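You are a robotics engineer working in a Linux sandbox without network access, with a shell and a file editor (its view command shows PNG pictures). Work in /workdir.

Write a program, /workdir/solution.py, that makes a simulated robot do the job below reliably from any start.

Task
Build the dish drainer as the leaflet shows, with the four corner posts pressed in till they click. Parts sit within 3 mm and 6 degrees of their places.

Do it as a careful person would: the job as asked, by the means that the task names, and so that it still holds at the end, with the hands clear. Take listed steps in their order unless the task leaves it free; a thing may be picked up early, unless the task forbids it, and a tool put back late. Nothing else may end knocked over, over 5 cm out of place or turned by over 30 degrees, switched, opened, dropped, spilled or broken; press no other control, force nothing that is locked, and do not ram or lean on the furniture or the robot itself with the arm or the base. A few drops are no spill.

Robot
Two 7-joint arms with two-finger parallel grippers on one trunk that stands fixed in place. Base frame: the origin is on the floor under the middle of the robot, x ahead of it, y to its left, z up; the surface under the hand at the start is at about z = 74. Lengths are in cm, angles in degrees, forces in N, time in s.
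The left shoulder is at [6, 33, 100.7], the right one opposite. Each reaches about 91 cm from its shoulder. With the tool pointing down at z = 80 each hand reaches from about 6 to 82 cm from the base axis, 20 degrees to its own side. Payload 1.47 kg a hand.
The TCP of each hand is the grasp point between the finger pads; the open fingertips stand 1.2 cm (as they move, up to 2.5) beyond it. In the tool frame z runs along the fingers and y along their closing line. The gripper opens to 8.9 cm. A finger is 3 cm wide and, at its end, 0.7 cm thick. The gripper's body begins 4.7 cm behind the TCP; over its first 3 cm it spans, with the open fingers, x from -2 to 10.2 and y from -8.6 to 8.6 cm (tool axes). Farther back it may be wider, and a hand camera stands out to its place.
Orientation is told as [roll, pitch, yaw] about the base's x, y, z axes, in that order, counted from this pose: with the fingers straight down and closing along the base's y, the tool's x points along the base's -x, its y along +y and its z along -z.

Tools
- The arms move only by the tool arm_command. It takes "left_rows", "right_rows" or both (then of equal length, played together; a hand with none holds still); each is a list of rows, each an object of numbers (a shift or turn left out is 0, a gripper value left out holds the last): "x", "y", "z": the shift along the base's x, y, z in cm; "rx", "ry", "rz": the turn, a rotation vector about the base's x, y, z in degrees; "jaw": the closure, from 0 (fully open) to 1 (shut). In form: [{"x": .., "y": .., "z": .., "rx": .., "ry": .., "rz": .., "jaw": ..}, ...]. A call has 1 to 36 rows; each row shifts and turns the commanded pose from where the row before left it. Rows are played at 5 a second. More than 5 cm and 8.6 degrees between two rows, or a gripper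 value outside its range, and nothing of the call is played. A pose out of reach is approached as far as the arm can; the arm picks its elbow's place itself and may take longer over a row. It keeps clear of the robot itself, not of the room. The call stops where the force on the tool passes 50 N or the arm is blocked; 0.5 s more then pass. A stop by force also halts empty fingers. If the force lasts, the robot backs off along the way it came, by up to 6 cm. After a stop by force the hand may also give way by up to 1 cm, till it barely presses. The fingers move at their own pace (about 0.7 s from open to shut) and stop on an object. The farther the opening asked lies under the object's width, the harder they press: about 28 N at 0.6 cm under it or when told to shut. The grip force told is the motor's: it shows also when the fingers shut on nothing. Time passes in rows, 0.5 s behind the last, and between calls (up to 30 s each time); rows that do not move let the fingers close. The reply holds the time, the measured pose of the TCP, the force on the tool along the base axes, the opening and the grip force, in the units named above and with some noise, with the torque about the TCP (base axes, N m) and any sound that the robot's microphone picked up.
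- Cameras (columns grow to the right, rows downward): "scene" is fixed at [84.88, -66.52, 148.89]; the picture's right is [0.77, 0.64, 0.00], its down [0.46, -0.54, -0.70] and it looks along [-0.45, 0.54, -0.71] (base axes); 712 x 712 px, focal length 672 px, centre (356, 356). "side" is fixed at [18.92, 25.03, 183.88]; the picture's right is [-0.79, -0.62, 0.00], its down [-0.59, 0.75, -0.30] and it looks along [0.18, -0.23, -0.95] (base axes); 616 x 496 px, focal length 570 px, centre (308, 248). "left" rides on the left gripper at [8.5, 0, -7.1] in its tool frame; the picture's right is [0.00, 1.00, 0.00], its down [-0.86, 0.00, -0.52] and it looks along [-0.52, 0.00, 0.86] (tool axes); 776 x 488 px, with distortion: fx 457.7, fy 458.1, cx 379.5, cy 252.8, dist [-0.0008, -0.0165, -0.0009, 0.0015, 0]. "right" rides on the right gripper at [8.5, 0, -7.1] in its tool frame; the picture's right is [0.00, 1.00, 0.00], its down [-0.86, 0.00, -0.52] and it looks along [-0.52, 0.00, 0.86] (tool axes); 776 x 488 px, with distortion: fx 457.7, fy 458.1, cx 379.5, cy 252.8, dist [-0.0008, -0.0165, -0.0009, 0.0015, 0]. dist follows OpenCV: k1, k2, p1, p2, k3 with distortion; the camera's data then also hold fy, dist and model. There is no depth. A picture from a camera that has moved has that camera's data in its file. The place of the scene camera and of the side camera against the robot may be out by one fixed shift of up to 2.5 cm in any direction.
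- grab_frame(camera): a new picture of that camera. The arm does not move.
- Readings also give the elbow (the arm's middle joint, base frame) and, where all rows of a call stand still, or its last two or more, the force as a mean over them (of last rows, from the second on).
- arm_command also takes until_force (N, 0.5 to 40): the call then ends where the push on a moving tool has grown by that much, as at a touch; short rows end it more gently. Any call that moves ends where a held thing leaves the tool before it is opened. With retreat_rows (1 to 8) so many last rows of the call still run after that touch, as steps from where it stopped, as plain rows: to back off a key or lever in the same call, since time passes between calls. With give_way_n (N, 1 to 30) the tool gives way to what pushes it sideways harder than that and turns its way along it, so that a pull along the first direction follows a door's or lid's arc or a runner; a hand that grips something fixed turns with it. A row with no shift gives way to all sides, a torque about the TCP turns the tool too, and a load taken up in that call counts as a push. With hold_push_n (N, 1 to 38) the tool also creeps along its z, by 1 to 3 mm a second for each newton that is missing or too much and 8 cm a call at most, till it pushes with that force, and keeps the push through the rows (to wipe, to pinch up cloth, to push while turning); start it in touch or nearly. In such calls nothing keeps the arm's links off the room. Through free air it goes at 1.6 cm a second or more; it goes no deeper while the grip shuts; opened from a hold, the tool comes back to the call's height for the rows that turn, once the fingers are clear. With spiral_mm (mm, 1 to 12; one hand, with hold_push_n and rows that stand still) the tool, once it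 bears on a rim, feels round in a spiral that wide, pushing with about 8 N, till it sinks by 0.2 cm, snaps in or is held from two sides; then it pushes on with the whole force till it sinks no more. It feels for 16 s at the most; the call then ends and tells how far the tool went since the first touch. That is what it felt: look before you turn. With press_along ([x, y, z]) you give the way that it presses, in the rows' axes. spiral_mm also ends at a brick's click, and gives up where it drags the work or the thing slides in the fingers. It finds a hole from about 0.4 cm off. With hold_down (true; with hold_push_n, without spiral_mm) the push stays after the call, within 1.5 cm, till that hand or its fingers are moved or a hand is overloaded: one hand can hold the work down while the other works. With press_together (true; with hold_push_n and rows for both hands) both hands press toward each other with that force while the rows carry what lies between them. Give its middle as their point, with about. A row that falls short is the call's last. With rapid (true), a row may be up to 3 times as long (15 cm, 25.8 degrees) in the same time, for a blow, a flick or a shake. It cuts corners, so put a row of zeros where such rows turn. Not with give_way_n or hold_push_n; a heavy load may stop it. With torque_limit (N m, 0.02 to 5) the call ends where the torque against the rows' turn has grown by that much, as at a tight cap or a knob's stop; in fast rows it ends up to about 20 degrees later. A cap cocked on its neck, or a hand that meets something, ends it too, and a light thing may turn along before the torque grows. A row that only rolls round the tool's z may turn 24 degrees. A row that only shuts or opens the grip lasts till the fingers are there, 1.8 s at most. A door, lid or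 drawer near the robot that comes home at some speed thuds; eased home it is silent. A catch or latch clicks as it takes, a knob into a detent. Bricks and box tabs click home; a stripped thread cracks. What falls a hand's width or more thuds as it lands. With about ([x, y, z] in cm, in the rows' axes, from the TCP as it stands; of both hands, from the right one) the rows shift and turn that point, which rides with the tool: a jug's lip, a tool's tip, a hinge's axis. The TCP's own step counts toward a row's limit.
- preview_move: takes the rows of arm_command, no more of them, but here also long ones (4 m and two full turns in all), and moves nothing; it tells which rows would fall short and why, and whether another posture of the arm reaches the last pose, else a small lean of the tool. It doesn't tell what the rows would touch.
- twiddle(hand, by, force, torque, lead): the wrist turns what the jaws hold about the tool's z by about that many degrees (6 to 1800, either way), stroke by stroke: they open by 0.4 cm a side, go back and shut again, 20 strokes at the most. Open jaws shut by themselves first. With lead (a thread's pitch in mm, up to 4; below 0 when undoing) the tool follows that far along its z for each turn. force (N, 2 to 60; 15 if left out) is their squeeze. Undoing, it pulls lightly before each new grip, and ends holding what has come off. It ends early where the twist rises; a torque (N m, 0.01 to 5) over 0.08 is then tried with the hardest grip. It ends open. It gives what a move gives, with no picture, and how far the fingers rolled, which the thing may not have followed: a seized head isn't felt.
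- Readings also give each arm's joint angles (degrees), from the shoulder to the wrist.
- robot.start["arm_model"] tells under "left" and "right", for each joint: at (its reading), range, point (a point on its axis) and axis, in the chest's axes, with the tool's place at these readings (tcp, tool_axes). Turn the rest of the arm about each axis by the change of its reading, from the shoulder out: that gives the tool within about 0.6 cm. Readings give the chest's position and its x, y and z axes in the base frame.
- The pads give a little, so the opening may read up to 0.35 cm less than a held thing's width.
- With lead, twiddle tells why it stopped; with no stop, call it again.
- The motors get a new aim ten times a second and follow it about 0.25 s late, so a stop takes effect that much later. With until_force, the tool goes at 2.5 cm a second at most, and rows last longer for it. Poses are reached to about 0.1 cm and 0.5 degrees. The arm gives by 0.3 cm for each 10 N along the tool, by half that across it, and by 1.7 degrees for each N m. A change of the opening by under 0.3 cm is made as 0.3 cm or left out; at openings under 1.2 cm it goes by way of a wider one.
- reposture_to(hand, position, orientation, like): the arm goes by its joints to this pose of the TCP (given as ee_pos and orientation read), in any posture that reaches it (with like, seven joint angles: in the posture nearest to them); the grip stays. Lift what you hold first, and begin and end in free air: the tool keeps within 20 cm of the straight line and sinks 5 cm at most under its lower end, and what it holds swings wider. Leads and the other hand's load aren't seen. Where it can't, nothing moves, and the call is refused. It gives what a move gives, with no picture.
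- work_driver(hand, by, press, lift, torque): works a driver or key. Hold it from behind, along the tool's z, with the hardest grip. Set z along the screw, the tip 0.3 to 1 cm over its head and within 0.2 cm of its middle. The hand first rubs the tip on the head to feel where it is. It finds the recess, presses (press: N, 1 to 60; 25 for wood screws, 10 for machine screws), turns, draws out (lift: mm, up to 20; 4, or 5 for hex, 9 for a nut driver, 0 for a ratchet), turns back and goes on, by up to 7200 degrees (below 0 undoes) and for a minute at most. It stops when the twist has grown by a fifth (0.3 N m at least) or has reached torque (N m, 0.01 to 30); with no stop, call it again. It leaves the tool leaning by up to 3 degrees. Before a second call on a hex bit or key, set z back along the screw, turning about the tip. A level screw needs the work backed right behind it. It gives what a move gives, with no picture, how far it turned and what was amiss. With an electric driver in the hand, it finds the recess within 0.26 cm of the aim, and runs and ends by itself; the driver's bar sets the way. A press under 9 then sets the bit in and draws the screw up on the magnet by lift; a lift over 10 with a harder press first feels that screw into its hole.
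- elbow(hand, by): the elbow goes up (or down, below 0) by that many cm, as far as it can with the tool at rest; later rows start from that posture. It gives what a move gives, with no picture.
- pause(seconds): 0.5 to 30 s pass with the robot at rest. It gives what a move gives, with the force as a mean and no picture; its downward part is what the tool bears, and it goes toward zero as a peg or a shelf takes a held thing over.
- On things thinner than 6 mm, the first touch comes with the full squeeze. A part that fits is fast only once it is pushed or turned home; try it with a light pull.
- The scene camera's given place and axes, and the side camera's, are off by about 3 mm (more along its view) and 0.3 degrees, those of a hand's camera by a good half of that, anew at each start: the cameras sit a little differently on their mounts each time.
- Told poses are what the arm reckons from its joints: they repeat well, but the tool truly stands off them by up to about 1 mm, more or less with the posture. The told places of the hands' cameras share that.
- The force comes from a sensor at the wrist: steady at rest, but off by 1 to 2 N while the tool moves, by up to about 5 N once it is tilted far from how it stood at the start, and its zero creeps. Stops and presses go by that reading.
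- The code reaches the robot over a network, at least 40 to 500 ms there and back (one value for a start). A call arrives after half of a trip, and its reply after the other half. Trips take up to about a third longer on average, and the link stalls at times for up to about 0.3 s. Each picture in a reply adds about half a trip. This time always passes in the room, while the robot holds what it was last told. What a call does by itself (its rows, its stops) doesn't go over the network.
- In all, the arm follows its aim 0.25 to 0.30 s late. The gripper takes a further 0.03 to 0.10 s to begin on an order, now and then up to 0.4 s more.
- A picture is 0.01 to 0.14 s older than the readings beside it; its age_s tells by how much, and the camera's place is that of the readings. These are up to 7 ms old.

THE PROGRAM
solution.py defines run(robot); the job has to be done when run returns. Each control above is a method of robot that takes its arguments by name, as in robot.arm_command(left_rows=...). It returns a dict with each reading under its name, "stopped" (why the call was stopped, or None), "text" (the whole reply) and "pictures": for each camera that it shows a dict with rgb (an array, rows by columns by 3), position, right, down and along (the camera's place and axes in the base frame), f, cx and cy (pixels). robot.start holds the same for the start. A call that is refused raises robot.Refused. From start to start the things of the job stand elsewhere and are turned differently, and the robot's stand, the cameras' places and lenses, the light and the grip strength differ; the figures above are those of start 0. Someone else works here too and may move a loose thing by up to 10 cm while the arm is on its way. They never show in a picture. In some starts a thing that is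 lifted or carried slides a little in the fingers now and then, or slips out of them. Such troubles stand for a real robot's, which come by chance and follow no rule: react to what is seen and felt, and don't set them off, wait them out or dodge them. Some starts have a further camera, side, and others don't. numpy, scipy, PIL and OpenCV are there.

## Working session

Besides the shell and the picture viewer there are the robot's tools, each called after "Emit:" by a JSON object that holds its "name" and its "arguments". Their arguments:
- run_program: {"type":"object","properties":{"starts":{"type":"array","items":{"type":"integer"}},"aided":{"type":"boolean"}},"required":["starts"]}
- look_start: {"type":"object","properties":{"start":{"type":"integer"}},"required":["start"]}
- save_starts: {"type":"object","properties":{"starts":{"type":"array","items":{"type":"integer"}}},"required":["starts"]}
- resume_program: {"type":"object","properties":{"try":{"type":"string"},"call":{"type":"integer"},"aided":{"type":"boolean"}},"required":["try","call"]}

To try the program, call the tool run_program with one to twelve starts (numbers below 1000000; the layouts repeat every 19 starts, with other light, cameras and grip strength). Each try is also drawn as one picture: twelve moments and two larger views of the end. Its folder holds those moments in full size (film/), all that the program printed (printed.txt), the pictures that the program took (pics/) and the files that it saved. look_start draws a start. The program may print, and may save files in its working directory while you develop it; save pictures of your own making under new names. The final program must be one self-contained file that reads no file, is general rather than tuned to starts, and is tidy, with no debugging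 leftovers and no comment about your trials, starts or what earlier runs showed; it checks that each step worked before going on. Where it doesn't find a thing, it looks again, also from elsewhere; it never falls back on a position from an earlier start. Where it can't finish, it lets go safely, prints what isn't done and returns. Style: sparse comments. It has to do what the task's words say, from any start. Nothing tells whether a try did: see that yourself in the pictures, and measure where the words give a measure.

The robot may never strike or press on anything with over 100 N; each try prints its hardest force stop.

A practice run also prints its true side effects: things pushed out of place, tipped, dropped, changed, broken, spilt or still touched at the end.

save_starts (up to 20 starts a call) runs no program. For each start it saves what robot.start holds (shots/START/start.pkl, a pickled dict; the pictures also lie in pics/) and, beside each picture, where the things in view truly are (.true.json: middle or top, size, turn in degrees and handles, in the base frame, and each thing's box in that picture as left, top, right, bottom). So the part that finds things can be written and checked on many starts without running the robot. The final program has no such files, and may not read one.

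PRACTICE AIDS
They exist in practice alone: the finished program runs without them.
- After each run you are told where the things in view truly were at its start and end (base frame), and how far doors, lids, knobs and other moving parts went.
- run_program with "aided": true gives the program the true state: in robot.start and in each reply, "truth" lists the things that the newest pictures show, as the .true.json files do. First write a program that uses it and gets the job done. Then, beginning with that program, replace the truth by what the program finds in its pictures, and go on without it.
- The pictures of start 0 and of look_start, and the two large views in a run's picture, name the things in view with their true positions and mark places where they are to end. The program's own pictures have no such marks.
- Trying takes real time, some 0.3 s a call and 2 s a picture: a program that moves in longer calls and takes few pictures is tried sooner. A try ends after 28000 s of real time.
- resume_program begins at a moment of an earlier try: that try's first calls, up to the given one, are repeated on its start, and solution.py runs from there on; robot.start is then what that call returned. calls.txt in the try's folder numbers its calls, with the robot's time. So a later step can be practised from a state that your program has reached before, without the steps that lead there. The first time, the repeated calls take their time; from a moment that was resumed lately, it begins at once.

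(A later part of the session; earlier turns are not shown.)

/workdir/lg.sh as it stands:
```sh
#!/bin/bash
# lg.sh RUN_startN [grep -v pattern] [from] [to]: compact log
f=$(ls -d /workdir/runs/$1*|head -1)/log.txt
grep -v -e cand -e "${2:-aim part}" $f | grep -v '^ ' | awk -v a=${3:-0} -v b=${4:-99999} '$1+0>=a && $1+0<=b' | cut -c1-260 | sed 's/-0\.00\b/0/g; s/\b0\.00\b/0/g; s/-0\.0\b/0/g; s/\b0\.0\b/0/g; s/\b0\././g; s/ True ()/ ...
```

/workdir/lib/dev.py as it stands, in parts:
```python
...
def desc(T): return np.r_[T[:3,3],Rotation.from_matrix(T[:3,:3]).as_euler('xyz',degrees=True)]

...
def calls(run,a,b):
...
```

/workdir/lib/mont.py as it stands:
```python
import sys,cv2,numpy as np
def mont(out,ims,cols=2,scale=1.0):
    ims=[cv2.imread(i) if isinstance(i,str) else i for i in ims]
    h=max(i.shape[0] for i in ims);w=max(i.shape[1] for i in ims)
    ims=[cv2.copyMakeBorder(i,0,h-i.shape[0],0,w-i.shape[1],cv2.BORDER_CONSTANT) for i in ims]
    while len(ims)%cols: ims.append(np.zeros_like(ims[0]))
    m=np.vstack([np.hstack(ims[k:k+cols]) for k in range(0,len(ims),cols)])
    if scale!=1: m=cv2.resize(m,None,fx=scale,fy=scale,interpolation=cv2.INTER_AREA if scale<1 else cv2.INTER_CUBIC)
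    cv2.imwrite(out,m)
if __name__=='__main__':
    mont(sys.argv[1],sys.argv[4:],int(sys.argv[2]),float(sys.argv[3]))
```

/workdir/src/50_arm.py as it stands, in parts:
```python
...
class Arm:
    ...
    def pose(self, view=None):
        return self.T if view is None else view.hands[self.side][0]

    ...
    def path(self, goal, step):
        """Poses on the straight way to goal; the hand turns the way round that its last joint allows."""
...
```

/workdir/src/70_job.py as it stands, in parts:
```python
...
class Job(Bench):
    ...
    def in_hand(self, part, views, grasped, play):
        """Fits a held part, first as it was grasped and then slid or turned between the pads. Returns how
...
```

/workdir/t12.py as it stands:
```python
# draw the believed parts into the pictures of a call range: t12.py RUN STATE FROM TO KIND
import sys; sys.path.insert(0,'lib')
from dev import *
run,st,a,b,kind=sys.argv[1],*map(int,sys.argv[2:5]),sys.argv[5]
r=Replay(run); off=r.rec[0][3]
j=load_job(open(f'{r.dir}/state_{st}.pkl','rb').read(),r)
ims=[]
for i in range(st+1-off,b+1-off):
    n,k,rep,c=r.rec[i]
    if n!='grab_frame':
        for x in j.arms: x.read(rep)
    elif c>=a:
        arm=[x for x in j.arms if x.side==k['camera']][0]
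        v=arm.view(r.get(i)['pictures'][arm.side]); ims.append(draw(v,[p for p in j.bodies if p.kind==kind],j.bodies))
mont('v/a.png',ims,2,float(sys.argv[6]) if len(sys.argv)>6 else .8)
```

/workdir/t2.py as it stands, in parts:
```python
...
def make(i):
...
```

```bash
cd /workdir && ./lg.sh 017_start22 anchor 50 82; ./lg.sh 017_start35 anchor 58 180; python t12.py 017_start22 50 51 76 runner .5;  python - <<'E'
import sys; sys.path.insert(0,'/workdir/lib')
from dev import *
calls('017_start22',56,74)
E
```

```text
 check runner .84 196 <0 -.02 0|0 0 .1>;
50 == runner left 2.24 <0 1.92 .80|-90.0 0 180.0> <48.00 -1.20 85.04|-135.0 0 0> VIA; pre runner (.75 223) moved <-.02 .07 -.12|3.2 .1 -.1> local <36.58 29.66 75.07|93.2 .1 97.3>; grip 1.60 (0 -.30 .10) <-.03 0 -.02|.1 0 -.1>;
68 == runner right 1.32 <-5.28 0 -1.06|0 0 180.0> <-3.20 -4.00 .72|0 0 0> direct; SLID (-57.20 .20) wide (88.41 .70) <-8.51 .10 .02|0 -.4 -.5>; pre runner (.75 49) moved <8.54 -.02 -.11|.1 .4 .4> local <-8.47 .91 1.95|-89.8 .4 179.6>;
75 == runner right .66 <-2.64 0 -1.06|0 0 180.0> <-3.20 -4.00 .72|0 0 0> direct; aim part (161.64 .76) wide (172.81 .79) <.06 .13 .04|-1.1 .1 .5>; pre runner (.76 190) moved <.02 -.10 -.04|-1.1 .1 -.4> local <-8.45 .91 1.97|-91.0 .3 179.8>;
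 fixture rack <40.89 22.23 74.00|0 0 -4.6> .85; loose runner <23.74 28.29 75.00|90.0 0 83.8> .73; loose runner <48.84 38.46 75.00|90.0 0 1.0> .72; fixture leaflet <63.50 -8.67 74.00|0 0 -3.5> .98;
58 == runner left 4.30 <.39 2.87 .80|-90.0 0 168.0> <44.69 -5.04 85.04|-135.0 0 0> VIA; pre runner (.86 243) moved <-.04 .13 -.03|3.8 .1 0> local <23.70 28.26 75.13|93.8 0 83.9>; grip 1.63 (.10 -.30 -.40) <.06 -.01 0|.2 0 .1>;
94 == runner right 2.21 <-5.67 0 -1.31|0 -12.0 180.0> <-3.20 -4.00 .72|0 0 0> direct; aim part (114.27 .58) wide (239.50 .80) <-.03 .06 .06|5.5 0 .8>; pre runner (.35 206) moved <-.06 -.02 .05|-2.0 .3 -.1> local <-.28 .78 2.91|-91.8 12.0 179.6>;
100 TROUBLE the runner is no longer where it was <51.29 -9.51 89.51|-134.5 8.6 8.4> 3.65;
102 == runner right 2.56 <6.04 0 -1.45|0 24.0 180.0> <-3.20 -4.00 .72|0 0 0> direct; aim part (139.60 .84) wide (139.65 .79) <-.07 .02 -.04|1.9 0 .4>; pre runner (.78 122) moved <-.01 0 0|.5 0 -.1> local <-.35 .79 2.91|-91.4 12.0 179.6>; grip 2.03 (.10 -.80 .20) <.02 -.01 .01|0 .1 .3>; aim part (112.01 .68) wide (151.69 .80) <.08 .02 .06|1.3 -.2 .2>; aim part (120.48 .71) wide (160.36 .83) <.09 .01 .06|.9 -.3 0>; down 0 miss (.09 -.01) short .10 (-.60 -.40 .50) True; release 2.75; check runner .89 162 <-.02 .01 0|0 -.2 .2>;
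135 == runner left 2.98 <-3.40 2.31 .80|90.0 0 24.0> <44.69 -5.04 85.04|-135.0 0 0> VIA; pre runner (.72 106) moved <0 .08 .05|-.8 0 0> local <48.85 38.42 75.08|89.2 0 1.0>; grip 1.60 (0 .50 -.10) <-.08 .03 -.05|.2 .1 .1>;
155 == runner right 2.27 <3.03 0 2.91|180.0 12.0 0> <-3.20 4.00 .72|0 0 0> direct; SLID (19.13 .39) wide (214.21 .80) <-.11 .07 .12|1.6 -2.0 .5>; pre runner (.76 227) moved <-.04 -.23 .01|1.7 .1 -2.0> local <2.06 -.80 3.72|-88.4 -26.0 -.2>; grip 2.00 (-.70 .40 .30) <.06 -.02 .12|.3 0 .1>; SLID (36.64 .46) wide (154.44 .81) <-.02 0 .11|-.8 2.0 -.1>; aim part (165.50 .84) wide (169.48 .85) <.03 0 -.03|-.1 .1 0>; down 0 miss (-.05 -.07) short -.02 (.50 .10 .80) True;
56 l arm_c  3 -0.3 0.1 -0.3 -0.1 -0.0 -7.8 [39.91, 29.26, 86.54] [0.0, -0.2, -0.2] 3.36  
57 l arm_c  3 -0.9 0.2 -1.0 -0.2 -0.2 -23.2 [39.08, 29.44, 85.52] [-0.5, 0.4, -0.2] 3.32  
58 l elbow {'hand': 'left', 'by': 8} 0  [39.11, 29.46, 85.54] [0.3, 0.0, -0.2] 3.36  
59 l arm_c  3 -1.0 0.2 -1.0 0.0 0.0 -23.5 [38.1, 29.7, 84.58] [0.1, -0.4, -0.4] 3.36  
60 l arm_c  3 -0.6 0.1 -0.7 -0.1 -0.1 -15.4 [37.44, 29.78, 83.79] [0.0, -0.2, -0.2] 3.32  
61 l arm_c  1 0.0 0.0 0.1 0.0 0.0 0.0 [37.5, 29.77, 83.89] [0.3, 0.0, -0.2] 3.36  
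62 look 078_left.png
63 l arm_c  2 0.2 0.1 -4.5 -0.5 3.3 -0.1 [37.7, 29.85, 79.44] [-0.2, -0.1, -0.5] 3.36  
64 l arm_c {'until_force': 6} 3 -0.2 0.0 -2.5 0.0 0.0 0.0 [37.52, 29.89, 76.9] [-0.3, -0.1, -0.2] 3.32  
65 l arm_c  1 jaw 1.00 [37.47, 29.81, 76.96] [0.0, -0.3, 0.1] 1.6  
66 l arm_c  3 0.0 0.0 3.0 0.0 0.0 0.0 [37.56, 29.91, 79.95] [-0.3, -0.1, -1.1] 1.6  
67 l arm_c  4 0.7 -1.8 4.9 -2.5 -0.0 5.2 [38.24, 28.06, 84.88] [0.2, 0.3, -0.7] 1.6  
68 l arm_c  17 9.8 -27.3 0.9 -39.9 28.0 70.4 [47.91, 0.85, 85.71] [-0.4, 0.7, -0.9] 1.6  
69 r arm_c  1 jaw 0.58 [46.81, -56.23, 103.11] [-0.1, -0.1, -0.4] 3.64  
70 r arm_c  15 6.4 44.5 -7.5 45.0 -0.2 0.0 [53.21, -11.66, 95.63] [-0.2, -0.1, -0.5] 3.64  
71 look 089_right.png
72 r arm_c  5 0.0 6.3 -6.4 0.0 0.0 0.0 [53.26, -5.4, 89.25] [0.0, -0.1, -0.2] 3.64  
73 look 091_right.png
74 look 092_left.png
```

View /workdir/v/a.png

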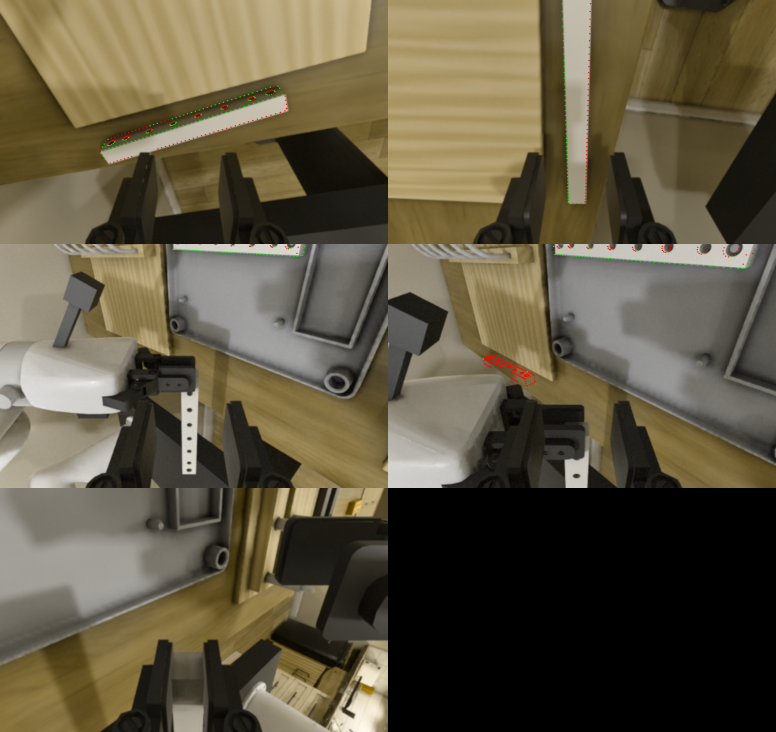

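```bash
cd /workdir
python - <<'E'
import sys; sys.path.insert(0,'lib')
from t2 import *
import glob
j=make(9)
for b in j.bodies:
    if b.kind in('runner','rack','base','leaflet','hoop'): print(b.kind,desc(b.pose()).round(1))
import re,collections
S=collections.defaultdict(list)
for f in glob.glob('runs/016_start*/log.txt'):
    L=[l.split() for l in open(f) if ' check ' in l]
    c=collections.Counter(l[0] for l in L)
    for l in L: S[l[2],c[l[0]]>5].append((float(l[3]),int(l[4])))
for k,v in sorted(S.items()): v=np.array(v); print(k,len(v),np.percentile(v[:,0],[0,10,50]),v[:,1].min())
E
grep -h press runs/016_start*/log.txt | awk '{print $3,$6,$7}' | sort | uniq -c | awk '{printf "%s:%s%s ",$2,$3,$4}'
```

```text
base [ 65.3  -4.6  74.    0.    0.  -90. ]
rack [64.4 25.5 74.   0.   0.   1. ]
hoop [72.5 15.4 75.2  0.   0.  91. ]
hoop [72.5 19.5 75.2  0.   0.  91. ]
hoop [72.4 23.6 75.2  0.   0.  91. ]
hoop [72.3 27.7 75.2  0.   0.  91. ]
hoop [72.2 31.8 75.2  0.   0.  91. ]
hoop [72.2 35.9 75.2  0.   0.  91. ]
runner [82.9 29.7 74.   0.   0.  88. ]
runner [ 51.6  25.2  75.    0.    0.  -63. ]
leaflet [83.3 -4.6 74.   0.   0.   0. ]
('divider', False) 7 [0.53 0.56 0.65] 65.0
('divider', True) 19 [0.69 0.7  0.73] 170.0
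('holder', False) 7 [0.54  0.552 0.57 ] 155.0
('holder', True) 19 [0.61 0.63 0.66] 334.0
('hoop', False) 187 [0.52 0.61 0.67] 56.0
('hoop', True) 114 [0.6  0.66 0.7 ] 227.0
('peg', False) 28 [0.6   0.661 0.695] 72.0
('peg', True) 76 [0.72 0.74 0.78] 97.0
('post', False) 28 [0.65  0.68  0.735] 82.0
('post', True) 76 [0.57  0.62  0.745] 38.0
('rail', False) 14 [0.7   0.706 0.78 ] 116.0
('rail', True) 38 [0.68 0.7  0.76] 542.0
('runner', False) 14 [0.83  0.85  0.875] 164.0
('runner', True) 38 [0.73 0.77 0.83] 412.0
18:-0.10)snap 18:-0.20)snap 18:0.00)snap 18:0.30)snap 18:0.40)snap 18:0.50)snap 18:0.70)snap 18:0.80)snap 18:0.90)snap 18:1.10)snap 18:1.20)snap 18:1.40)snap 18:1.50)snap 18:1.60)snap 18:1.70)snap 18:2.00)snap 
```

View /workdir/shots/9/pics/000_side.png

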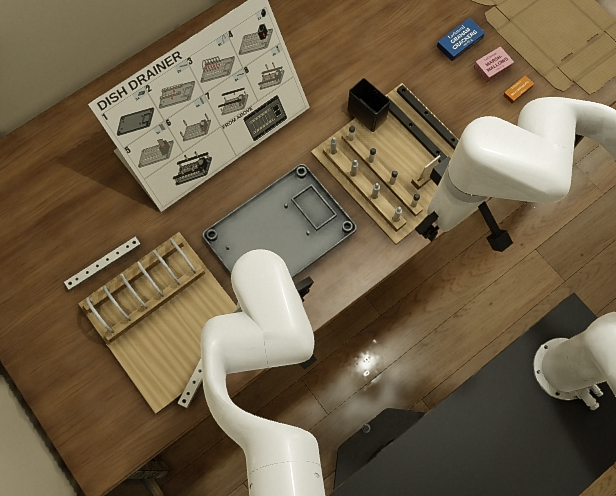

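```bash
cd /workdir && wc -l src/*.py && cat src/10_geom.py src/20_shapes.py
```

```text
  129 src/10_geom.py
  255 src/20_shapes.py
  157 src/30_fit.py
  170 src/40_find.py
  158 src/50_arm.py
  162 src/60_plan.py
  553 src/70_job.py
 1584 total
"""Builds the dish drainer: every part is located by fitting its edge model to hand-camera
pictures, carried by whichever arm can reach, and inserted under sight and touch."""
import functools
import itertools
from collections import namedtuple

import cv2
import numpy as np
from numpy.linalg import inv
from scipy import fft
from scipy.optimize import linear_sum_assignment
from scipy.spatial.transform import Rotation

EX, EY, EZ = np.eye(3)
TABLE = 74.0


# ---------------------------------------------------------------- frames

def frame(p=(0, 0, 0), yaw=0., pitch=0., roll=0.):
    T = np.eye(4)
    T[:3, :3] = Rotation.from_euler('xyz', [roll, pitch, yaw], degrees=True).as_matrix()
    T[:3, 3] = p
    return T


def twist(v):
    T = np.eye(4)
    T[:3, :3] = Rotation.from_rotvec(v[3:]).as_matrix()
    T[:3, 3] = v[:3]
    return T


def untwist(T):
    return np.r_[T[:3, 3], Rotation.from_matrix(T[:3, :3]).as_rotvec()]


def put(T, p):
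    return np.asarray(p, float) @ T[:3, :3].T + T[:3, 3]


def shifted(T, d):
    U = T.copy()
    U[:3, 3] += d
    return U


def turned(T, R, point):
    """T turned by R about a point, both given in the frame that T stands in."""
    return frame(point) @ R @ frame(np.negative(point)) @ T


def norm(v):
    return np.linalg.norm(v, axis=-1)


def unit(v):
    v = np.asarray(v, float)
    return v / np.maximum(norm(v), 1e-9)[..., None]


def yaw_of(T):
    return np.degrees(np.arctan2(T[1, 0], T[0, 0]))


def angle(a, b):
    return np.degrees(np.arccos(np.clip(unit(a) @ unit(b), -1, 1)))


def wrap(a):
    return (a + 180.) % 360. - 180.


def along(a, b):
    """A frame midway between a and b whose z runs from a to b."""
    z = unit(np.subtract(b, a))
    x = unit(np.cross(EY if abs(z[1]) < .9 else EX, z))
    T = np.eye(4)
    T[:3] = np.c_[x, np.cross(z, x), z, np.add(a, b) / 2]
    return T


class Solids:
    """Boxes and cylinders: frames, half sizes, roundness and the body that each belongs to."""

    def __init__(self, items):
        self.items = items
        self.T = np.array([i[0] for i in items]).reshape(-1, 4, 4)
        self.half = np.array([i[1] for i in items]).reshape(-1, 3)
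        self.round = np.array([i[2] for i in items], bool)
        self.owner = np.array([id(i[3]) for i in items])

    def near(self, p, radius):
        keep = self.distance(np.array([p])).min(0) < radius if self.items else []
        return Solids([i for i, k in zip(self.items, keep) if k])

    def distance(self, P):
        q = np.abs(np.einsum('mji,nmj->nmi', self.T[:, :3, :3], P[:, None] - self.T[:, :3, 3], optimize=True))
        q[:, self.round, 0] = np.hypot(q[:, self.round, 0], q[:, self.round, 1])
        q[:, self.round, 1] = 0
        q -= self.half
        return norm(np.maximum(q, 0)) + np.minimum(q.max(-1), 0)

    def least(self, P, limit):
        """Each point's distance to the nearest solid, told exactly only where it is under limit."""
        extent = np.einsum('mij,mj->mi', np.abs(self.T[:, :3, :3]), self.half) + limit
        close = (np.abs(P[:, None] - self.T[:, :3, 3]) < extent).all(2).any(1)
        gap = np.full(len(P), float(limit))
        if close.any():
            gap[close] = self.distance(P[close]).min(1)
        return gap

    def hide(self, P, eye, own, margin=.08):
        """Which of the points P on the body own cannot be seen from eye."""
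        hidden = np.zeros(len(P), bool)
        to, span = self.T[:, :3, 3] - eye, norm(P - eye)
        d = (P - eye) / span[:, None]
        n, m = np.nonzero((to ** 2).sum(1) - (d @ to.T) ** 2 < (norm(self.half) + 2 * margin) ** 2)
        h = self.half[m] + np.where(self.owner[m] == id(own), -.025, margin)[:, None]
        o = np.einsum('kji,kj->ki', self.T[m, :3, :3], P[n] - self.T[m, :3, 3])
        v = np.einsum('kji,kj->ki', self.T[m, :3, :3], -d[n]) + 1e-9
        t0, t1 = (-h - o) / v, (h - o) / v
        lo, hi = np.minimum(t0, t1), np.maximum(t0, t1)
        k = self.round[m]
        a, b = (v[k, :2] ** 2).sum(1), (o[k, :2] * v[k, :2]).sum(1)
        root = np.sqrt(np.maximum(b * b - a * ((o[k, :2] ** 2).sum(1) - h[k, 0] ** 2), 0))
        lo[k, :2], hi[k, :2] = ((-b - root) / a)[:, None], ((-b + root) / a)[:, None]
        hidden[n[np.minimum(hi.min(1), span[n]) > np.maximum(lo.max(1), .3) + 1e-6]] = True
        return hidden


# ---------------------------------------------------------------- the parts

class Shape:
    """Edge samples and solids of a part; its origin is the middle of its underside and z is up.
    A sample is a point and a tangent. It may tell the way to its brighter side; on a rounded
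    outline it has a signed radius and may tell which way that outline faces."""

    def __init__(self):
        self.rows, self.solids = [], []

    def edge(self, P, tangent, bright=0., radius=0., facing=0.):
        n = np.ones((len(P), 3))
        self.rows.append(np.c_[P, n * unit(tangent), n * bright, n * facing, n[:, 0] * radius])

    def line(self, a, b, step=.4, **marks):
        n = max(2, round(norm(np.subtract(b, a)) / step))
        self.edge(a + np.outer((np.arange(n) + .5) / n, np.subtract(b, a)), np.subtract(b, a), **marks)

    def circle(self, x, y, z, r, bright=0, n=16):
        a = (np.arange(n) + .5) * 2 * np.pi / n
        out = np.c_[np.cos(a), np.sin(a), 0 * a]
        self.edge((x, y, z) + r * out, np.cross(EZ, out), bright * out)

    def outline(self, x, y, z, hx, hy, corner=0., bright=0, step=.4):
        a, b, q = hx - corner, hy - corner, np.radians([15, 45, 75])
        for s, t in SIGNS:
            self.line((x + s * hx, y, z), (x + s * hx, y + t * b, z), step, bright=bright * s * EX)
            self.line((x, y + t * hy, z), (x + s * a, y + t * hy, z), step, bright=bright * t * EY)
            if corner:
                out = np.c_[s * np.cos(q), t * np.sin(q), 0 * q]
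                self.edge((x + s * a, y + t * b, z) + corner * out, np.cross(EZ, out), bright * out)

    def box(self, x, y, z0, z1, hx, hy, is_round=False):
        self.solids.append((frame((x, y, (z0 + z1) / 2)), (hx, hy, (z1 - z0) / 2), is_round))

    def walls(self, x, z0, z1, hx, hy, thick):
        for s in (-1, 1):
            self.box(x + s * (hx - thick / 2), 0, z0, z1, thick / 2, hy)
            self.box(x, s * (hy - thick / 2), z0, z1, hx, thick / 2)

    def block(self, x, y, z0, z1, hx, hy, foot=True, step=.4):
        self.box(x, y, z0, z1, hx, hy)
        for z in (z1, z0)[:1 + foot]:
            self.outline(x, y, z, hx, hy, step=step)
        for s, t in SIGNS:
            self.line((x + s * hx, y + t * hy, z0), (x + s * hx, y + t * hy, z1), step)

    def bevel(self, a, b, r, facing, step=.4):
        for s in (-r, r):
            self.line(a, b, step, radius=s, facing=unit(facing))

    def rod(self, a, b, r, step=.25):
        self.solids.append((along(a, b), (r, r, norm(np.subtract(b, a)) / 2), True))
        self.bevel(a, b, r, (0, 0, 0), step)

    def done(self):
        E = np.vstack(self.rows)
        self.P, self.tangent, self.bright, self.facing, self.radius = E[:, :3], E[:, 3:6], E[:, 6:9], E[:, 9:12], E[:, 12]
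        self.skin = np.vstack([put(F, box_skin(np.multiply(half, (.85, .85, 1) if is_round else 1), .7))
                               for F, half, is_round in self.solids])
        self.core = np.vstack([put(F, box_skin(np.multiply(half, .4), .7)) for F, half, _ in self.solids])
        self.middle = (self.skin.min(0) + self.skin.max(0)) / 2
        return self

    def lowest(self, T):
        def bottom(F, half, is_round):
            slope = np.abs(F[2, :3])
            return F[2, 3] - slope[2] * half[2] - (half[0] * norm(slope[:2]) if is_round else slope[:2] @ half[:2])
        return min(bottom(T @ F, half, is_round) for F, half, is_round in self.solids)


def box_skin(half, step):
    """Points spread over the surface of a box."""
    P = np.stack(np.meshgrid(*(np.linspace(-h, h, int(np.ceil(2 * h / step)) + 1) for h in half)), -1).reshape(-1, 3)
    return P[(np.abs(P) > np.subtract(half, 1e-6)).any(1)]


SIGNS = list(itertools.product((-1, 1), repeat=2))
FLOOR, SOCKET_TOP, PIN_TOP, FRAME_TOP = .72, 2.45, 2.12, 1.89
SOCKET_X, SOCKET_Y, RUNNER_X, RUNNER_Y, FRAME_X = 12.2, 8.2, -3.2, 4., 9.4
HOOP_HOLES, PEG_HOLES, SHOULDER = (np.arange(6) - 2.5) * 2.5, (-4.5, 4.5), 6.6


def base_shape():
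    s = Shape()
    s.box(0, 0, 0, FLOOR, 14, 10)
    s.walls(0, 0, 1.98, 14, 10, .28)
    s.outline(0, 0, 1.98, 14, 10, 1.24, step=.8)
    s.outline(0, 0, 1.98, 13.72, 9.72, .96, 1, .8)
    s.walls(FRAME_X, 0, FRAME_TOP, 2.86, 4.61, .3)
    s.outline(FRAME_X, 0, FRAME_TOP, 2.86, 4.61, bright=-1)
    s.outline(FRAME_X, 0, FRAME_TOP, 2.56, 4.31, bright=1)
    for i, j in SIGNS:
        x, y = i * SOCKET_X, j * SOCKET_Y
        s.box(x, y, 0, SOCKET_TOP, 1.1, 1.1, True)
        s.circle(x, y, SOCKET_TOP, 1.1, -1, 32)
        s.circle(x, y, SOCKET_TOP, .715, 1, 32)
        x, y = RUNNER_X + i * 7.9, j * RUNNER_Y
        s.rod((x, y, FLOOR + .1), (x, y, PIN_TOP - .35), .4)
        s.circle(x, y, PIN_TOP, .24, -1, 10)
    return s.done()


def bar_shape(hx, hy, height, holes):
    s = Shape()
    s.block(0, 0, 0, height, hx, hy)
    for (x, r), z in itertools.product(holes, (0, height)):
        s.circle(x, 0, z, r, 1, 14)
    return s.done()


def hoop_shape():
    s = Shape()
    a = np.radians(np.arange(0, 181, 15))
    path = np.vstack([(0, 4, .3), np.c_[0 * a, 4.01 * np.cos(a), 4.05 + 4.01 * np.sin(a)], (0, -4, .3)])
    for p, q in zip(path, path[1:]):
        s.rod(p, q, .3, .35)
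    for y in (-4, 4):
        s.circle(0, y, 0, .16, n=12)
    return s.done()


def holder_shape():
    s = Shape()
    a, b = 1.8, 3.55
    s.box(0, 0, 0, 6.5, 2.47, b)
    s.box(0, 0, 0, 6.5, a, 4.22)
    s.outline(0, 0, 8.5, 2.19, 3.94, .26, 1)
    for i in (-1, 1):
        s.box(i * 2.37, 0, 6.5, 8.4, .08, b)
        s.box(0, i * 4.12, 6.5, 8.4, a, .08)
        for z, r, up in ((8.37, .13, 1), (.3, .3, -1)):
            s.bevel((i * (2.5 - r), -b, z), (i * (2.5 - r), b, z), r, (i, 0, up))
            s.bevel((-a, i * (4.25 - r), z), (a, i * (4.25 - r), z), r, (0, i, up))
    for i, j in SIGNS:
        s.box(i * a, j * b, 0, 7.9, .68, .68, True)
        s.bevel((i * a, j * b, .3), (i * a, j * b, 8.2), .7, (i, j, 0))
        for k in (-1, 1):
            s.line((i * 1.98, j * .32 + k * .13, 8.08), (i * 2.2, j * .32 + k * .13, 8.08), .08, bright=-k * EY)
    return s.done()


def divider_shape():
    s = Shape()
    s.block(0, 0, 0, 9.85, 2.125, .15, step=.3)
    return s.done()


def post_shape():
    s = Shape()
    s.rod((0, 0, .2), (0, 0, SHOULDER), .7)
    s.rod((0, 0, SHOULDER), (0, 0, 7.75), .4)
    s.circle(0, 0, .2, .7, n=24)
    s.circle(0, 0, SHOULDER, .7, n=24)
    s.circle(0, 0, 8.1, .24, n=10)
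    return s.done()


def peg_shape():
    s = Shape()
    s.rod((0, 0, .35), (0, 0, 1.2), .4)
    s.rod((0, 0, 1.2), (0, 0, 5.22), .63)
    s.rod((0, 0, 5.22), (0, 0, 6.2), .65)
    for z, r, n in ((0, .24, 12), (1.2, .63, 20), (5.22, .65, 20), (6.4, .45, 14)):
        s.circle(0, 0, z, r, n=n)
    return s.done()


def board_shape(hx, hy, bars):
    s = Shape()
    s.block(0, 0, 0, 1, hx, hy, False, .8)
    for x, y, top, bx, by in bars:
        s.block(x, y, 1, top, bx, by, False, .6)
    return s.done()


def leaflet_shape():
    """The leaflet on its stand; its origin is the middle of its lower edge."""
    s = Shape()
    s.box(9.5, 0, 0, .2, 9.5, 21)
    s.solids.append((frame(pitch=32) @ frame((.3, 0, 15)), (.3, 21.5, 15), False))
    s.line((0, -21, .1), (0, 21, .1), bright=EX)
    return s.done()


SHAPES = dict(
    base=base_shape(), hoop=hoop_shape(), holder=holder_shape(), divider=divider_shape(), post=post_shape(), peg=peg_shape(),
    runner=bar_shape(8.8, 1., 1.6, [(-7.9, .4), (7.9, .4)] + [(x, .315) for x in HOOP_HOLES]),
    rail=bar_shape(13.5, .9, 1.4, [(x, .425) for x in (-SOCKET_X, SOCKET_X) + PEG_HOLES]),
    leaflet=leaflet_shape(),
    tray=board_shape(14.48, 14, [(0, 10.8, 3., 12.5, 1.4), (0, 5.5, 2.6, 12.5, 1.1), (-7, -1, 3.2, 1.2, 2.8)]),
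    rack=board_shape(14.48, 13, [(4, 0, 3.42, .9, 12), (12, 0, 3.42, .9, 12)]))


BARS = ('runner', 'rail')


class Body:
    """A thing in the room; its pose is kept against its parent (another body, a hand or the room)."""

    def __init__(self, kind, local, parent=None):
        self.kind, self.local, self.parent = kind, local, parent

    @property
    def shape(self):
        return SHAPES[self.kind]

    def pose(self, view=None):
        return self.local if self.parent is None else self.parent.pose(view) @ self.local

    def middle(self):
        return put(self.pose(), self.shape.middle)

    def attach(self, parent):
        T = self.pose()
        self.parent = parent
        self.local = T if parent is None else inv(parent.pose()) @ T

    def line(self):
        return [self] + (self.parent.line() if isinstance(self.parent, Body) else [])

    def solids(self, view=None):
        T = self.pose(view)
        return [(T @ F, half, is_round, self) for F, half, is_round in self.shape.solids]


def finger_reach(width):
    """How far the fingertips stand beyond the TCP at this opening."""
    return np.interp(width, (0, 1.5, 3, 4.5, 6, 7.5, 8.9), (2.5, 2.52, 2.48, 2.35, 2.12, 1.75, 1.2))


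def hand_boxes(width):
    """The gripper as boxes in the tool frame, each as its x, y and z range."""
    w, tip = width / 2, finger_reach(width)
    out, low = np.interp(width, (0, 3, 6, 8.9), (5.3, 6.5, 7.8, 8.7)), np.interp(width, (0, 3, 6, 8.9), (3.6, 4., 4.8, 6.))
    half = [(1.55, w, w + .7, tip - 3.9, tip), (.8, w + .7, w + 1.3, tip - 3.9, tip - .8),
            (1.5, w, w + 1.75, tip - 7.3, tip - 3.9), (.75, w + 1.7, w + 2.8, tip - 7.3, tip - 4.9),
            (.75, w + 2.7, out, -low - 3.5, -low + .4)]
    boxes = [(-x, x, *sorted((s * y0, s * y1)), z0, z1) for x, y0, y1, z0, z1 in half for s in (-1, 1)]
    return boxes + [(-2.8, 3., -5., 5., -9., -4.5), (-3.8, 3.8, -5., 5., -20., -9.), (-5.9, -3., -2.2, 2.2, -11.8, -7.9),
                    (7.2, 10.9, -1.8, 1.8, -9.8, -6.2), (3., 8., -.6, .6, -12.5, -9.)]


def hand_solids(T, width):
    return [(T @ frame(np.reshape(b, (3, 2)).mean(1)), np.diff(np.reshape(b, (3, 2))).ravel() / 2, False, None)
            for b in hand_boxes(width)]


@functools.cache
def hand_skin(width):
    """Points on the gripper and the clearance that each of them needs."""
    skins = [put(T, box_skin(half, .5 if i < 4 else 1.4)) for i, (T, half, _, _) in enumerate(hand_solids(np.eye(4), width))]
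    return np.vstack(skins), np.concatenate([np.full(len(P), .11 if i < 4 else .6) for i, P in enumerate(skins)])
```

```bash
cd /workdir && cat src/30_fit.py src/40_find.py
```

```text
# ---------------------------------------------------------------- pictures and edge fitting

class View:
    """One undistorted picture, with the hands as they stood. The camera is told @ lens.local."""

    def __init__(self, picture, lens, hands):
        self.K = np.array([[picture['f'], 0, picture['cx']], [0, picture.get('fy', picture['f']), picture['cy']], [0, 0, 1.]])
        rgb = np.ascontiguousarray(picture['rgb'], np.float32)
        self.size = rgb.shape[1::-1]
        grid = cv2.initUndistortRectifyMap(self.K, np.array(picture.get('dist', [0] * 5), float), None, self.K, self.size, cv2.CV_32F)
        rgb = cv2.remap(rgb, *grid, cv2.INTER_CUBIC, borderMode=cv2.BORDER_REPLICATE)
        light = rgb @ np.float32([.3, .55, .15])
        warm = cv2.GaussianBlur(rgb[..., 0] - rgb[..., 2], (0, 0), .9)
        self.image = cv2.GaussianBlur(np.dstack([light, warm]), (0, 0), .7)
        self.told, self.lens, self.hands = told_camera(picture), lens, hands
        self.slack = Body(None, np.eye(4))

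    def camera(self):
        return shifted(self.told @ self.lens.local, self.slack.local[:3, 3])

    def project(self, P):
        c = put(inv(self.camera()), P)
        z = np.maximum(c[..., 2:], 1e-3)
        return c[..., :2] / z * self.K.diagonal()[:2] + self.K[:2, 2], c

    def inside(self, uv, pad=3):
        return ((uv > pad) & (uv < np.array(self.size) - 1 - pad)).all(-1)

    def sample(self, uv):
        uv = uv.astype(np.float32)
        return cv2.remap(self.image, uv[..., 0], uv[..., 1], cv2.INTER_CUBIC, borderMode=cv2.BORDER_REPLICATE)

    def blockers(self, bodies):
        hands = [s for T, w in self.hands.values() for s in hand_solids(T, w) if norm(s[0][:3, 3] - self.told[:3, 3]) > 5]
        return Solids([s for b in bodies for s in b.solids(self)] + hands)


def told_camera(picture):
    T = np.eye(4)
    T[:3, :3] = Rotation.from_matrix(np.c_[picture['right'], picture['down'], picture['along']]).as_matrix()
    T[:3, 3] = picture['position']
    return T


class Edges:
    """The samples of one body that show in one view, and the picture's edges near each of them."""

    def __init__(self, view, body, blockers):
        self.view, self.body, self.index = view, body, np.arange(len(body.shape.P))
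        P, tangent, _ = self.world()
        eye = view.camera()[:3, 3]
        uv, c = view.project(P)
        s, T = body.shape, body.pose(view)
        faces = (unit(put(inv(T), P) - s.P) * s.facing).sum(1) >= .68 * norm(s.facing)
        k = np.flatnonzero(faces & view.inside(uv) & (c[:, 2] > 3) & (norm(np.cross(tangent, unit(eye - P))) > .2))
        self.index = k[~blockers.hide(P[k], eye, body)]

    def world(self):
        s, k, T = self.body.shape, self.index, self.body.pose(self.view)
        P, tangent = put(T, s.P[k]), s.tangent[k] @ T[:3, :3].T
        across = unit(np.cross(tangent, self.view.camera()[:3, 3] - P))
        return P + across * s.radius[k, None], tangent, s.bright[k] @ T[:3, :3].T

    def search(self, reach):
        """Finds the four strongest edges across each sample, within reach (cm) of it."""
        P, tangent, bright = self.world()
        uv, c = self.view.project(P)
        t = unit(self.view.project(P + .01 * tangent)[0] - uv)
        self.normal = t[:, ::-1] * (1, -1)
        sign = np.sign(((self.view.project(P + .01 * bright)[0] - uv) * self.normal).sum(1))[:, None]
        self.scale = self.view.K[0, 0] / c[:, 2]
        n = int(min(40, reach * self.scale.max() + 3) * 2)
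        s = np.arange(-n, n + 1) / 2
        profile = sum(self.view.sample((uv + o * t)[:, None] + s[:, None] * self.normal[:, None]) for o in (-1.2, 0, 1.2)) / 3
        g = profile[:, 2:] - profile[:, :-2]
        power = np.hypot(g[..., 0], .8 * g[..., 1]) * np.where(sign * g[..., 0] < 0, .15, 1)
        power /= 1.5 + .025 * profile[:, 1:-1, 0]
        a, b, d = power[:, :-2], power[:, 1:-1], power[:, 2:]
        peak = np.where((b > a) & (b >= d), b, 0)
        best = np.argsort(-peak, axis=1)[:, :4]
        place = s[2:-2] + .25 * (a - d) / np.minimum(a - 2 * b + d, -1e-6)
        self.place = np.take_along_axis(place, best, 1) + (uv * self.normal).sum(1)[:, None]
        strength = np.take_along_axis(peak, best, 1) ** 2
        self.strength = strength / (1.5 + strength)

    def match(self, spread):
        """Each sample's way to its edge (pixels), its weight, and how that way changes as the point moves."""
        P = self.world()[0]
        uv, c = self.view.project(P)
        off = self.place - (uv * self.normal).sum(1)[:, None]
        sigma = np.maximum(spread * self.scale, .55)[:, None]
        w = self.strength * np.exp(-.5 * (off / sigma) ** 2)
        total = w.sum(1) + 1e-9
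        nf = self.normal * self.view.K.diagonal()[:2] / c[:, 2:]
        slope = np.c_[nf, -(nf * c[:, :2]).sum(1) / c[:, 2]] @ self.view.camera()[:3, :3].T
        return P, (w * off).sum(1) / total, total / (total + .3) / sigma[:, 0] ** 2, slope

    def support(self):
        off = self.place - (self.view.project(self.world()[0])[0] * self.normal).sum(1)[:, None]
        return (self.strength * np.exp(-.5 * (off / np.maximum(.035 * self.scale, 1.)[:, None]) ** 2)).max(1)


class Free:
    """Lets a body move in a fit, by about shift (cm) and turn (degrees) along and about the axes of
    pivot, a frame in the body's own coordinates."""

    def __init__(self, body, shift, turn, pivot=np.eye(4)):
        self.body, self.pivot, self.start, self.x = body, pivot, body.local.copy(), np.zeros(6)
        self.sigma = np.r_[np.ones(3) * shift, np.radians(np.ones(3) * turn)] + 1e-5

    def step(self, dx):
        self.x += dx
        self.body.local = self.start @ self.pivot @ twist(self.x) @ inv(self.pivot)

    def slopes(self, edges, P, slope):
        view = edges.view
        if self.body is view.slack:
            return np.c_[-slope, 0 * slope]
        if self.body is view.lens:
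            F, slope = view.camera(), -slope
        elif self.body in edges.body.line():
            F = self.body.pose(view) @ self.pivot
        else:
            return None
        return np.c_[slope @ F[:3, :3], np.cross(P - F[:3, 3], slope) @ F[:3, :3]]


def fit(views, bodies, free, scene, reach=.4):
    """Moves the free bodies till the edges of bodies lie on those in the views. Returns for each body
    the share of its visible samples that found an edge, and their number."""
    spreads = [s for s in (1., .6, .35, .2, .12, .07) if s < reach] + [.04, .02]
    prior = np.concatenate([f.sigma for f in free]) ** -2 if free else None
    for stage, spread in enumerate(spreads if free else spreads[-1:]):
        if stage == 0 or spread in (.2, .04):
            sets = []
            for view in views:
                blockers = view.blockers(scene)
                sets += [e for e in (Edges(view, b, blockers) for b in bodies) if len(e.index) > 3]
        for e in sets:
            e.search(2.5 * spread)
        for _ in range(4 if free else 0):
            H, g = np.diag(prior), -prior * np.concatenate([f.x for f in free])
            for e in sets:
                P, off, weight, slope = e.match(spread)
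                blocks = [(i, J) for i, J in enumerate(f.slopes(e, P, slope) for f in free) if J is not None]
                if blocks:
                    k = np.concatenate([np.arange(6) + 6 * i for i, _ in blocks])
                    J = np.hstack([J for _, J in blocks])
                    JW = J.T * weight * .3
                    H[np.ix_(k, k)] += JW @ J
                    g[k] += JW @ off
            for f, dx in zip(free, np.linalg.solve(H, g).reshape(-1, 6)):
                f.step(dx)
    found = {b: np.concatenate([e.support() for e in sets if e.body is b] + [[]]) for b in bodies}
    return {b: (s.mean() if len(s) else 0., len(s)) for b, s in found.items()}


# ---------------------------------------------------------------- searching the table

CELL = .2


class TopView:
    """Pictures laid flat at chosen heights: how edges run there and how much it looks like wood.
    What the hands or the known bodies cover is left out."""

    def __init__(self, views, centre, half, known):
        self.views, self.known, self.levels = views, known, {}
        self.corner = np.subtract(centre[:2], half)
        self.shape = np.ceil(2 * np.ones(2) * half / CELL).astype(int)
        self.padded = [fft.next_fast_len(n + 120, True) for n in self.shape]

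    def clear(self, view, z):
        mask = np.ones(view.size[::-1], np.uint8)
        for T, half, _, _ in view.blockers(self.known).items:
            P = put(T, np.array(list(itertools.product(*zip(np.negative(half) - .1, np.add(half, .1))))))
            uv, c = view.project(P)
            if P[:, 2].max() > z and c[:, 2].min() > 1:
                cv2.fillConvexPoly(mask, cv2.convexHull(uv.round().astype(np.int32)), 0)
        return mask

    def level(self, z):
        if z not in self.levels:
            P = np.dstack([np.moveaxis(np.indices(self.shape), 0, -1) * CELL + self.corner, np.full(self.shape, z)])
            total = np.zeros((*self.shape, 5), np.float32)
            for view in self.views:
                uv, c = view.project(P)
                uv = uv.clip(-9, 9999).astype(np.float32)
                seen = cv2.remap(self.clear(view, z), uv[..., 0], uv[..., 1], cv2.INTER_NEAREST) * (c[..., 2] > 3)
                flat = cv2.remap(cv2.GaussianBlur(view.image, (0, 0), .8), uv[..., 0], uv[..., 1], cv2.INTER_LINEAR)
                light = np.maximum(flat[..., 0], 0) + 25
                flat = np.dstack([np.log(light), flat[..., 1] / light])
                gx, gy = np.gradient(flat, axis=(0, 1))
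                xx, xy, yy = (gx * gx).sum(-1), (gx * gy).sum(-1), (gy * gy).sum(-1)
                runs = cv2.GaussianBlur(np.dstack([xx - yy, 2 * xy]) / (xx + yy + .06 ** 2)[..., None], (0, 0), .8)
                total += np.dstack([runs, flat, np.ones(self.shape)]) * cv2.erode(seen, np.ones((3, 3)))[..., None]
            seen = np.minimum(total[..., 4:], 1)
            field = total[..., :4] / (total[..., 4:] + 1e-3)
            around = cv2.GaussianBlur(np.dstack([field[..., 2:], seen]), (0, 0), 12)
            field[..., 2:] += (1 - seen) * around[..., :2] / (around[..., 2:] + 1e-4)
            self.levels[z] = fft.rfft2(np.moveaxis(field, -1, 0), self.padded)
        return self.levels[z]

    def score(self, plan, yaw, tone):
        """How well a plan, turned by yaw, fits with its middle on each cell."""
        P, across, inner, outer, top = plan

        def stamp(points, values):
            grid = np.zeros(self.padded, np.float32)
            np.add.at(grid, tuple((put(frame(yaw=yaw), points)[:, :2] / -CELL).round().astype(int).T), values)
            return fft.rfft2(grid)

        def cells(spectrum):
            return fft.irfft2(spectrum, self.padded)[:self.shape[0], :self.shape[1]]

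        heights, turn, edges = np.round(P[:, 2]), 2 * (across + np.radians(yaw)), 0
        for z in np.unique(heights):
            k = heights == z
            field = self.level(round(P[k, 2].mean(), 1))
            edges += field[0] * stamp(P[k], np.cos(turn[k])) + field[1] * stamp(P[k], np.sin(turn[k]))
        if not tone:
            return cells(edges) / len(P)
        field = self.level(top)
        step = stamp(np.vstack([inner, outer]), np.r_[np.full(len(inner), 1 / len(inner)), np.full(len(outer), -1 / len(outer))])
        contrast = cells((float(np.sign(tone)) * .4 * field[2] - field[3]) * step)
        return cells(edges) / len(P) + abs(tone) * contrast.clip(-1, .45)


def plan_of(kind, rest):
    """What shows from above of a part resting at the pose rest: level edges, inside and surroundings."""
    body = Body(kind, rest)
    s, solids = body.shape, Solids(body.solids())
    P, tangent = put(rest, s.P), s.tangent @ rest[:3, :3].T
    across = unit(np.cross(tangent, EZ))
    P = P + across * s.radius[:, None]
    sky = rest[:3, 3] + 1e4 * EZ
    k = (abs(tangent[:, 2]) < .3) & ~solids.hide(P, sky, body) & (P[:, 2] > P[:, 2].max() - 2.6)
    k &= ~Solids([(T, np.add(h, (.06, .06, 0)), r, o) for T, h, r, o in solids.items]).hide(P + .3 * EZ, sky, body)
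    top = round(float(np.median(P[k, 2])), 1)
    lo, hi = P.min(0) - 1.2, P.max(0) + 1.2
    grid = np.stack(np.meshgrid(np.arange(lo[0], hi[0], CELL), np.arange(lo[1], hi[1], CELL), [top - .1]), -1).reshape(-1, 3)
    gap = np.minimum(solids.distance(grid), solids.distance(grid - .6 * EZ)).min(1)
    return P[k], np.arctan2(across[k, 1], across[k, 0]), grid[gap < 0], grid[(gap > .35) & (gap < 1.1)], top


def propose(top, kind, rests, yaws, tone=0., count=4):
    """The best places for a part, as (score, pose). A rest is its pose when lying at x = y = 0."""
    found = []
    for rest in rests:
        plan = plan_of(kind, rest)
        scores = np.array([top.score(plan, yaw, tone) for yaw in yaws])
        best, pick = scores.max(0), scores.argmax(0)
        for _ in range(count):
            i, j = np.unravel_index(best.argmax(), best.shape)
            found.append((best[i, j], frame((*(top.corner + (i * CELL, j * CELL)), 0), yaws[pick[i, j]]) @ rest))
            best[max(0, i - 12):i + 13, max(0, j - 12):j + 13] = -9
    return sorted(found, key=lambda f: -f[0])


# Pitch and roll in which a part can lie, and whether it is lighter or darker than wood.
LYING = dict(runner=((0, 0), (0, 90)), rail=((0, 0), (0, 90)), holder=((0, 0), (90, 0), (0, 90)), hoop=((90, 0),),
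             divider=((0, 90),), post=((90, 0),), peg=((90, 0),))
TONE = dict(runner=1, rail=-1, holder=-1, hoop=.5, divider=1, post=.5, peg=.3)


def resting(kind, pitch, roll, height):
    R = frame(pitch=pitch, roll=roll)
    return shifted(R, np.r_[-put(R, SHAPES[kind].middle)[:2], height - SHAPES[kind].lowest(R)])


def loosely(body, shift, turn):
    return Free(body, shift, turn, frame(body.shape.middle))


def level(body, shift, turn):
    return Free(body, (shift, shift, 0), (0, 0, turn), inv(body.pose()) @ frame(body.middle()))


def rating(share, count):
    return share * count / (count + 20)


def sunk(shape, T, solids, depth):
    """The share of a part's surface that would lie inside other things."""
    return (solids.least(put(T, shape.skin), .1) < -depth).mean()


def flattened(shape, T, solids):
    """The pose like T in which a part lies flat on the table, in the base or on a board."""
    up = max(np.vstack([T[:3, :3].T, -T[:3, :3].T]), key=lambda axis: axis[2])
    T = turned(T, twist(np.r_[0, 0, 0, unit(np.cross(up, EZ)) * np.radians(angle(up, EZ))]), put(T, shape.middle))
    poses = [shifted(T, (TABLE + z - shape.lowest(T)) * EZ) for z in (0, FLOOR, 1)]
    return min(poses, key=lambda U: sunk(shape, U, solids, .05))


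def settle_on(kind, T, views, known, reach):
    """Fits a loose part from the pose T: freely, rocked both ways and flat. Returns its rating and pose."""
    shape, found = SHAPES[kind], []
    for rock in (0, -14, 14) if kind in BARS else (0,):
        body = Body(kind, T @ turned(np.eye(4), frame(roll=rock), shape.middle))
        for turn, span in (((0, 4, 4), reach), (6, .15)) if kind in BARS else ((10, reach),):
            score = rating(*fit(views, [body], [loosely(body, span, turn)], known + [body], span)[body])
        found.append((score, body.local))
    best = max(found, key=lambda f: f[0])
    body = Body(kind, flattened(shape, best[1], Solids([s for b in known for s in b.solids()])))
    if norm(body.middle() - put(best[1], shape.middle)) < .6:
        score = rating(*fit(views, [body], [level(body, .3, 3)], known + [body], .3)[body])
        if score > best[0] - .03:
            return score, body.local
    return best


def search(kind, views, centre, half, known):
    """The likeliest pose of a loose part near centre, with its rating."""
    shape, top, found = SHAPES[kind], TopView(views, centre, half, known), [(0., None)]
    solids = Solids([s for b in known for s in b.solids()])
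    yaws = np.arange(0, 180, 3.) if kind in BARS else np.arange(0, 360, 6.)
    for lie in LYING[kind]:
        for score, start in propose(top, kind, [resting(kind, *lie, z) for z in (TABLE, TABLE + 1)], yaws, TONE[kind], 2)[:3]:
            for yaw in (0, 180) if kind in ('post', 'peg', 'holder') and any(lie) else (0,):
                rated, T = settle_on(kind, turned(start, frame(yaw=yaw), put(start, shape.middle)), views, known, .7)
                dbg('  cand', kind, score, T, rated)
                if sunk(shape, T, solids, .2) < .05 and (solids.least(put(T, shape.core), .1) < 0).mean() < .1:
                    found.append((rated, T))
    return max(found, key=lambda f: f[0])
```

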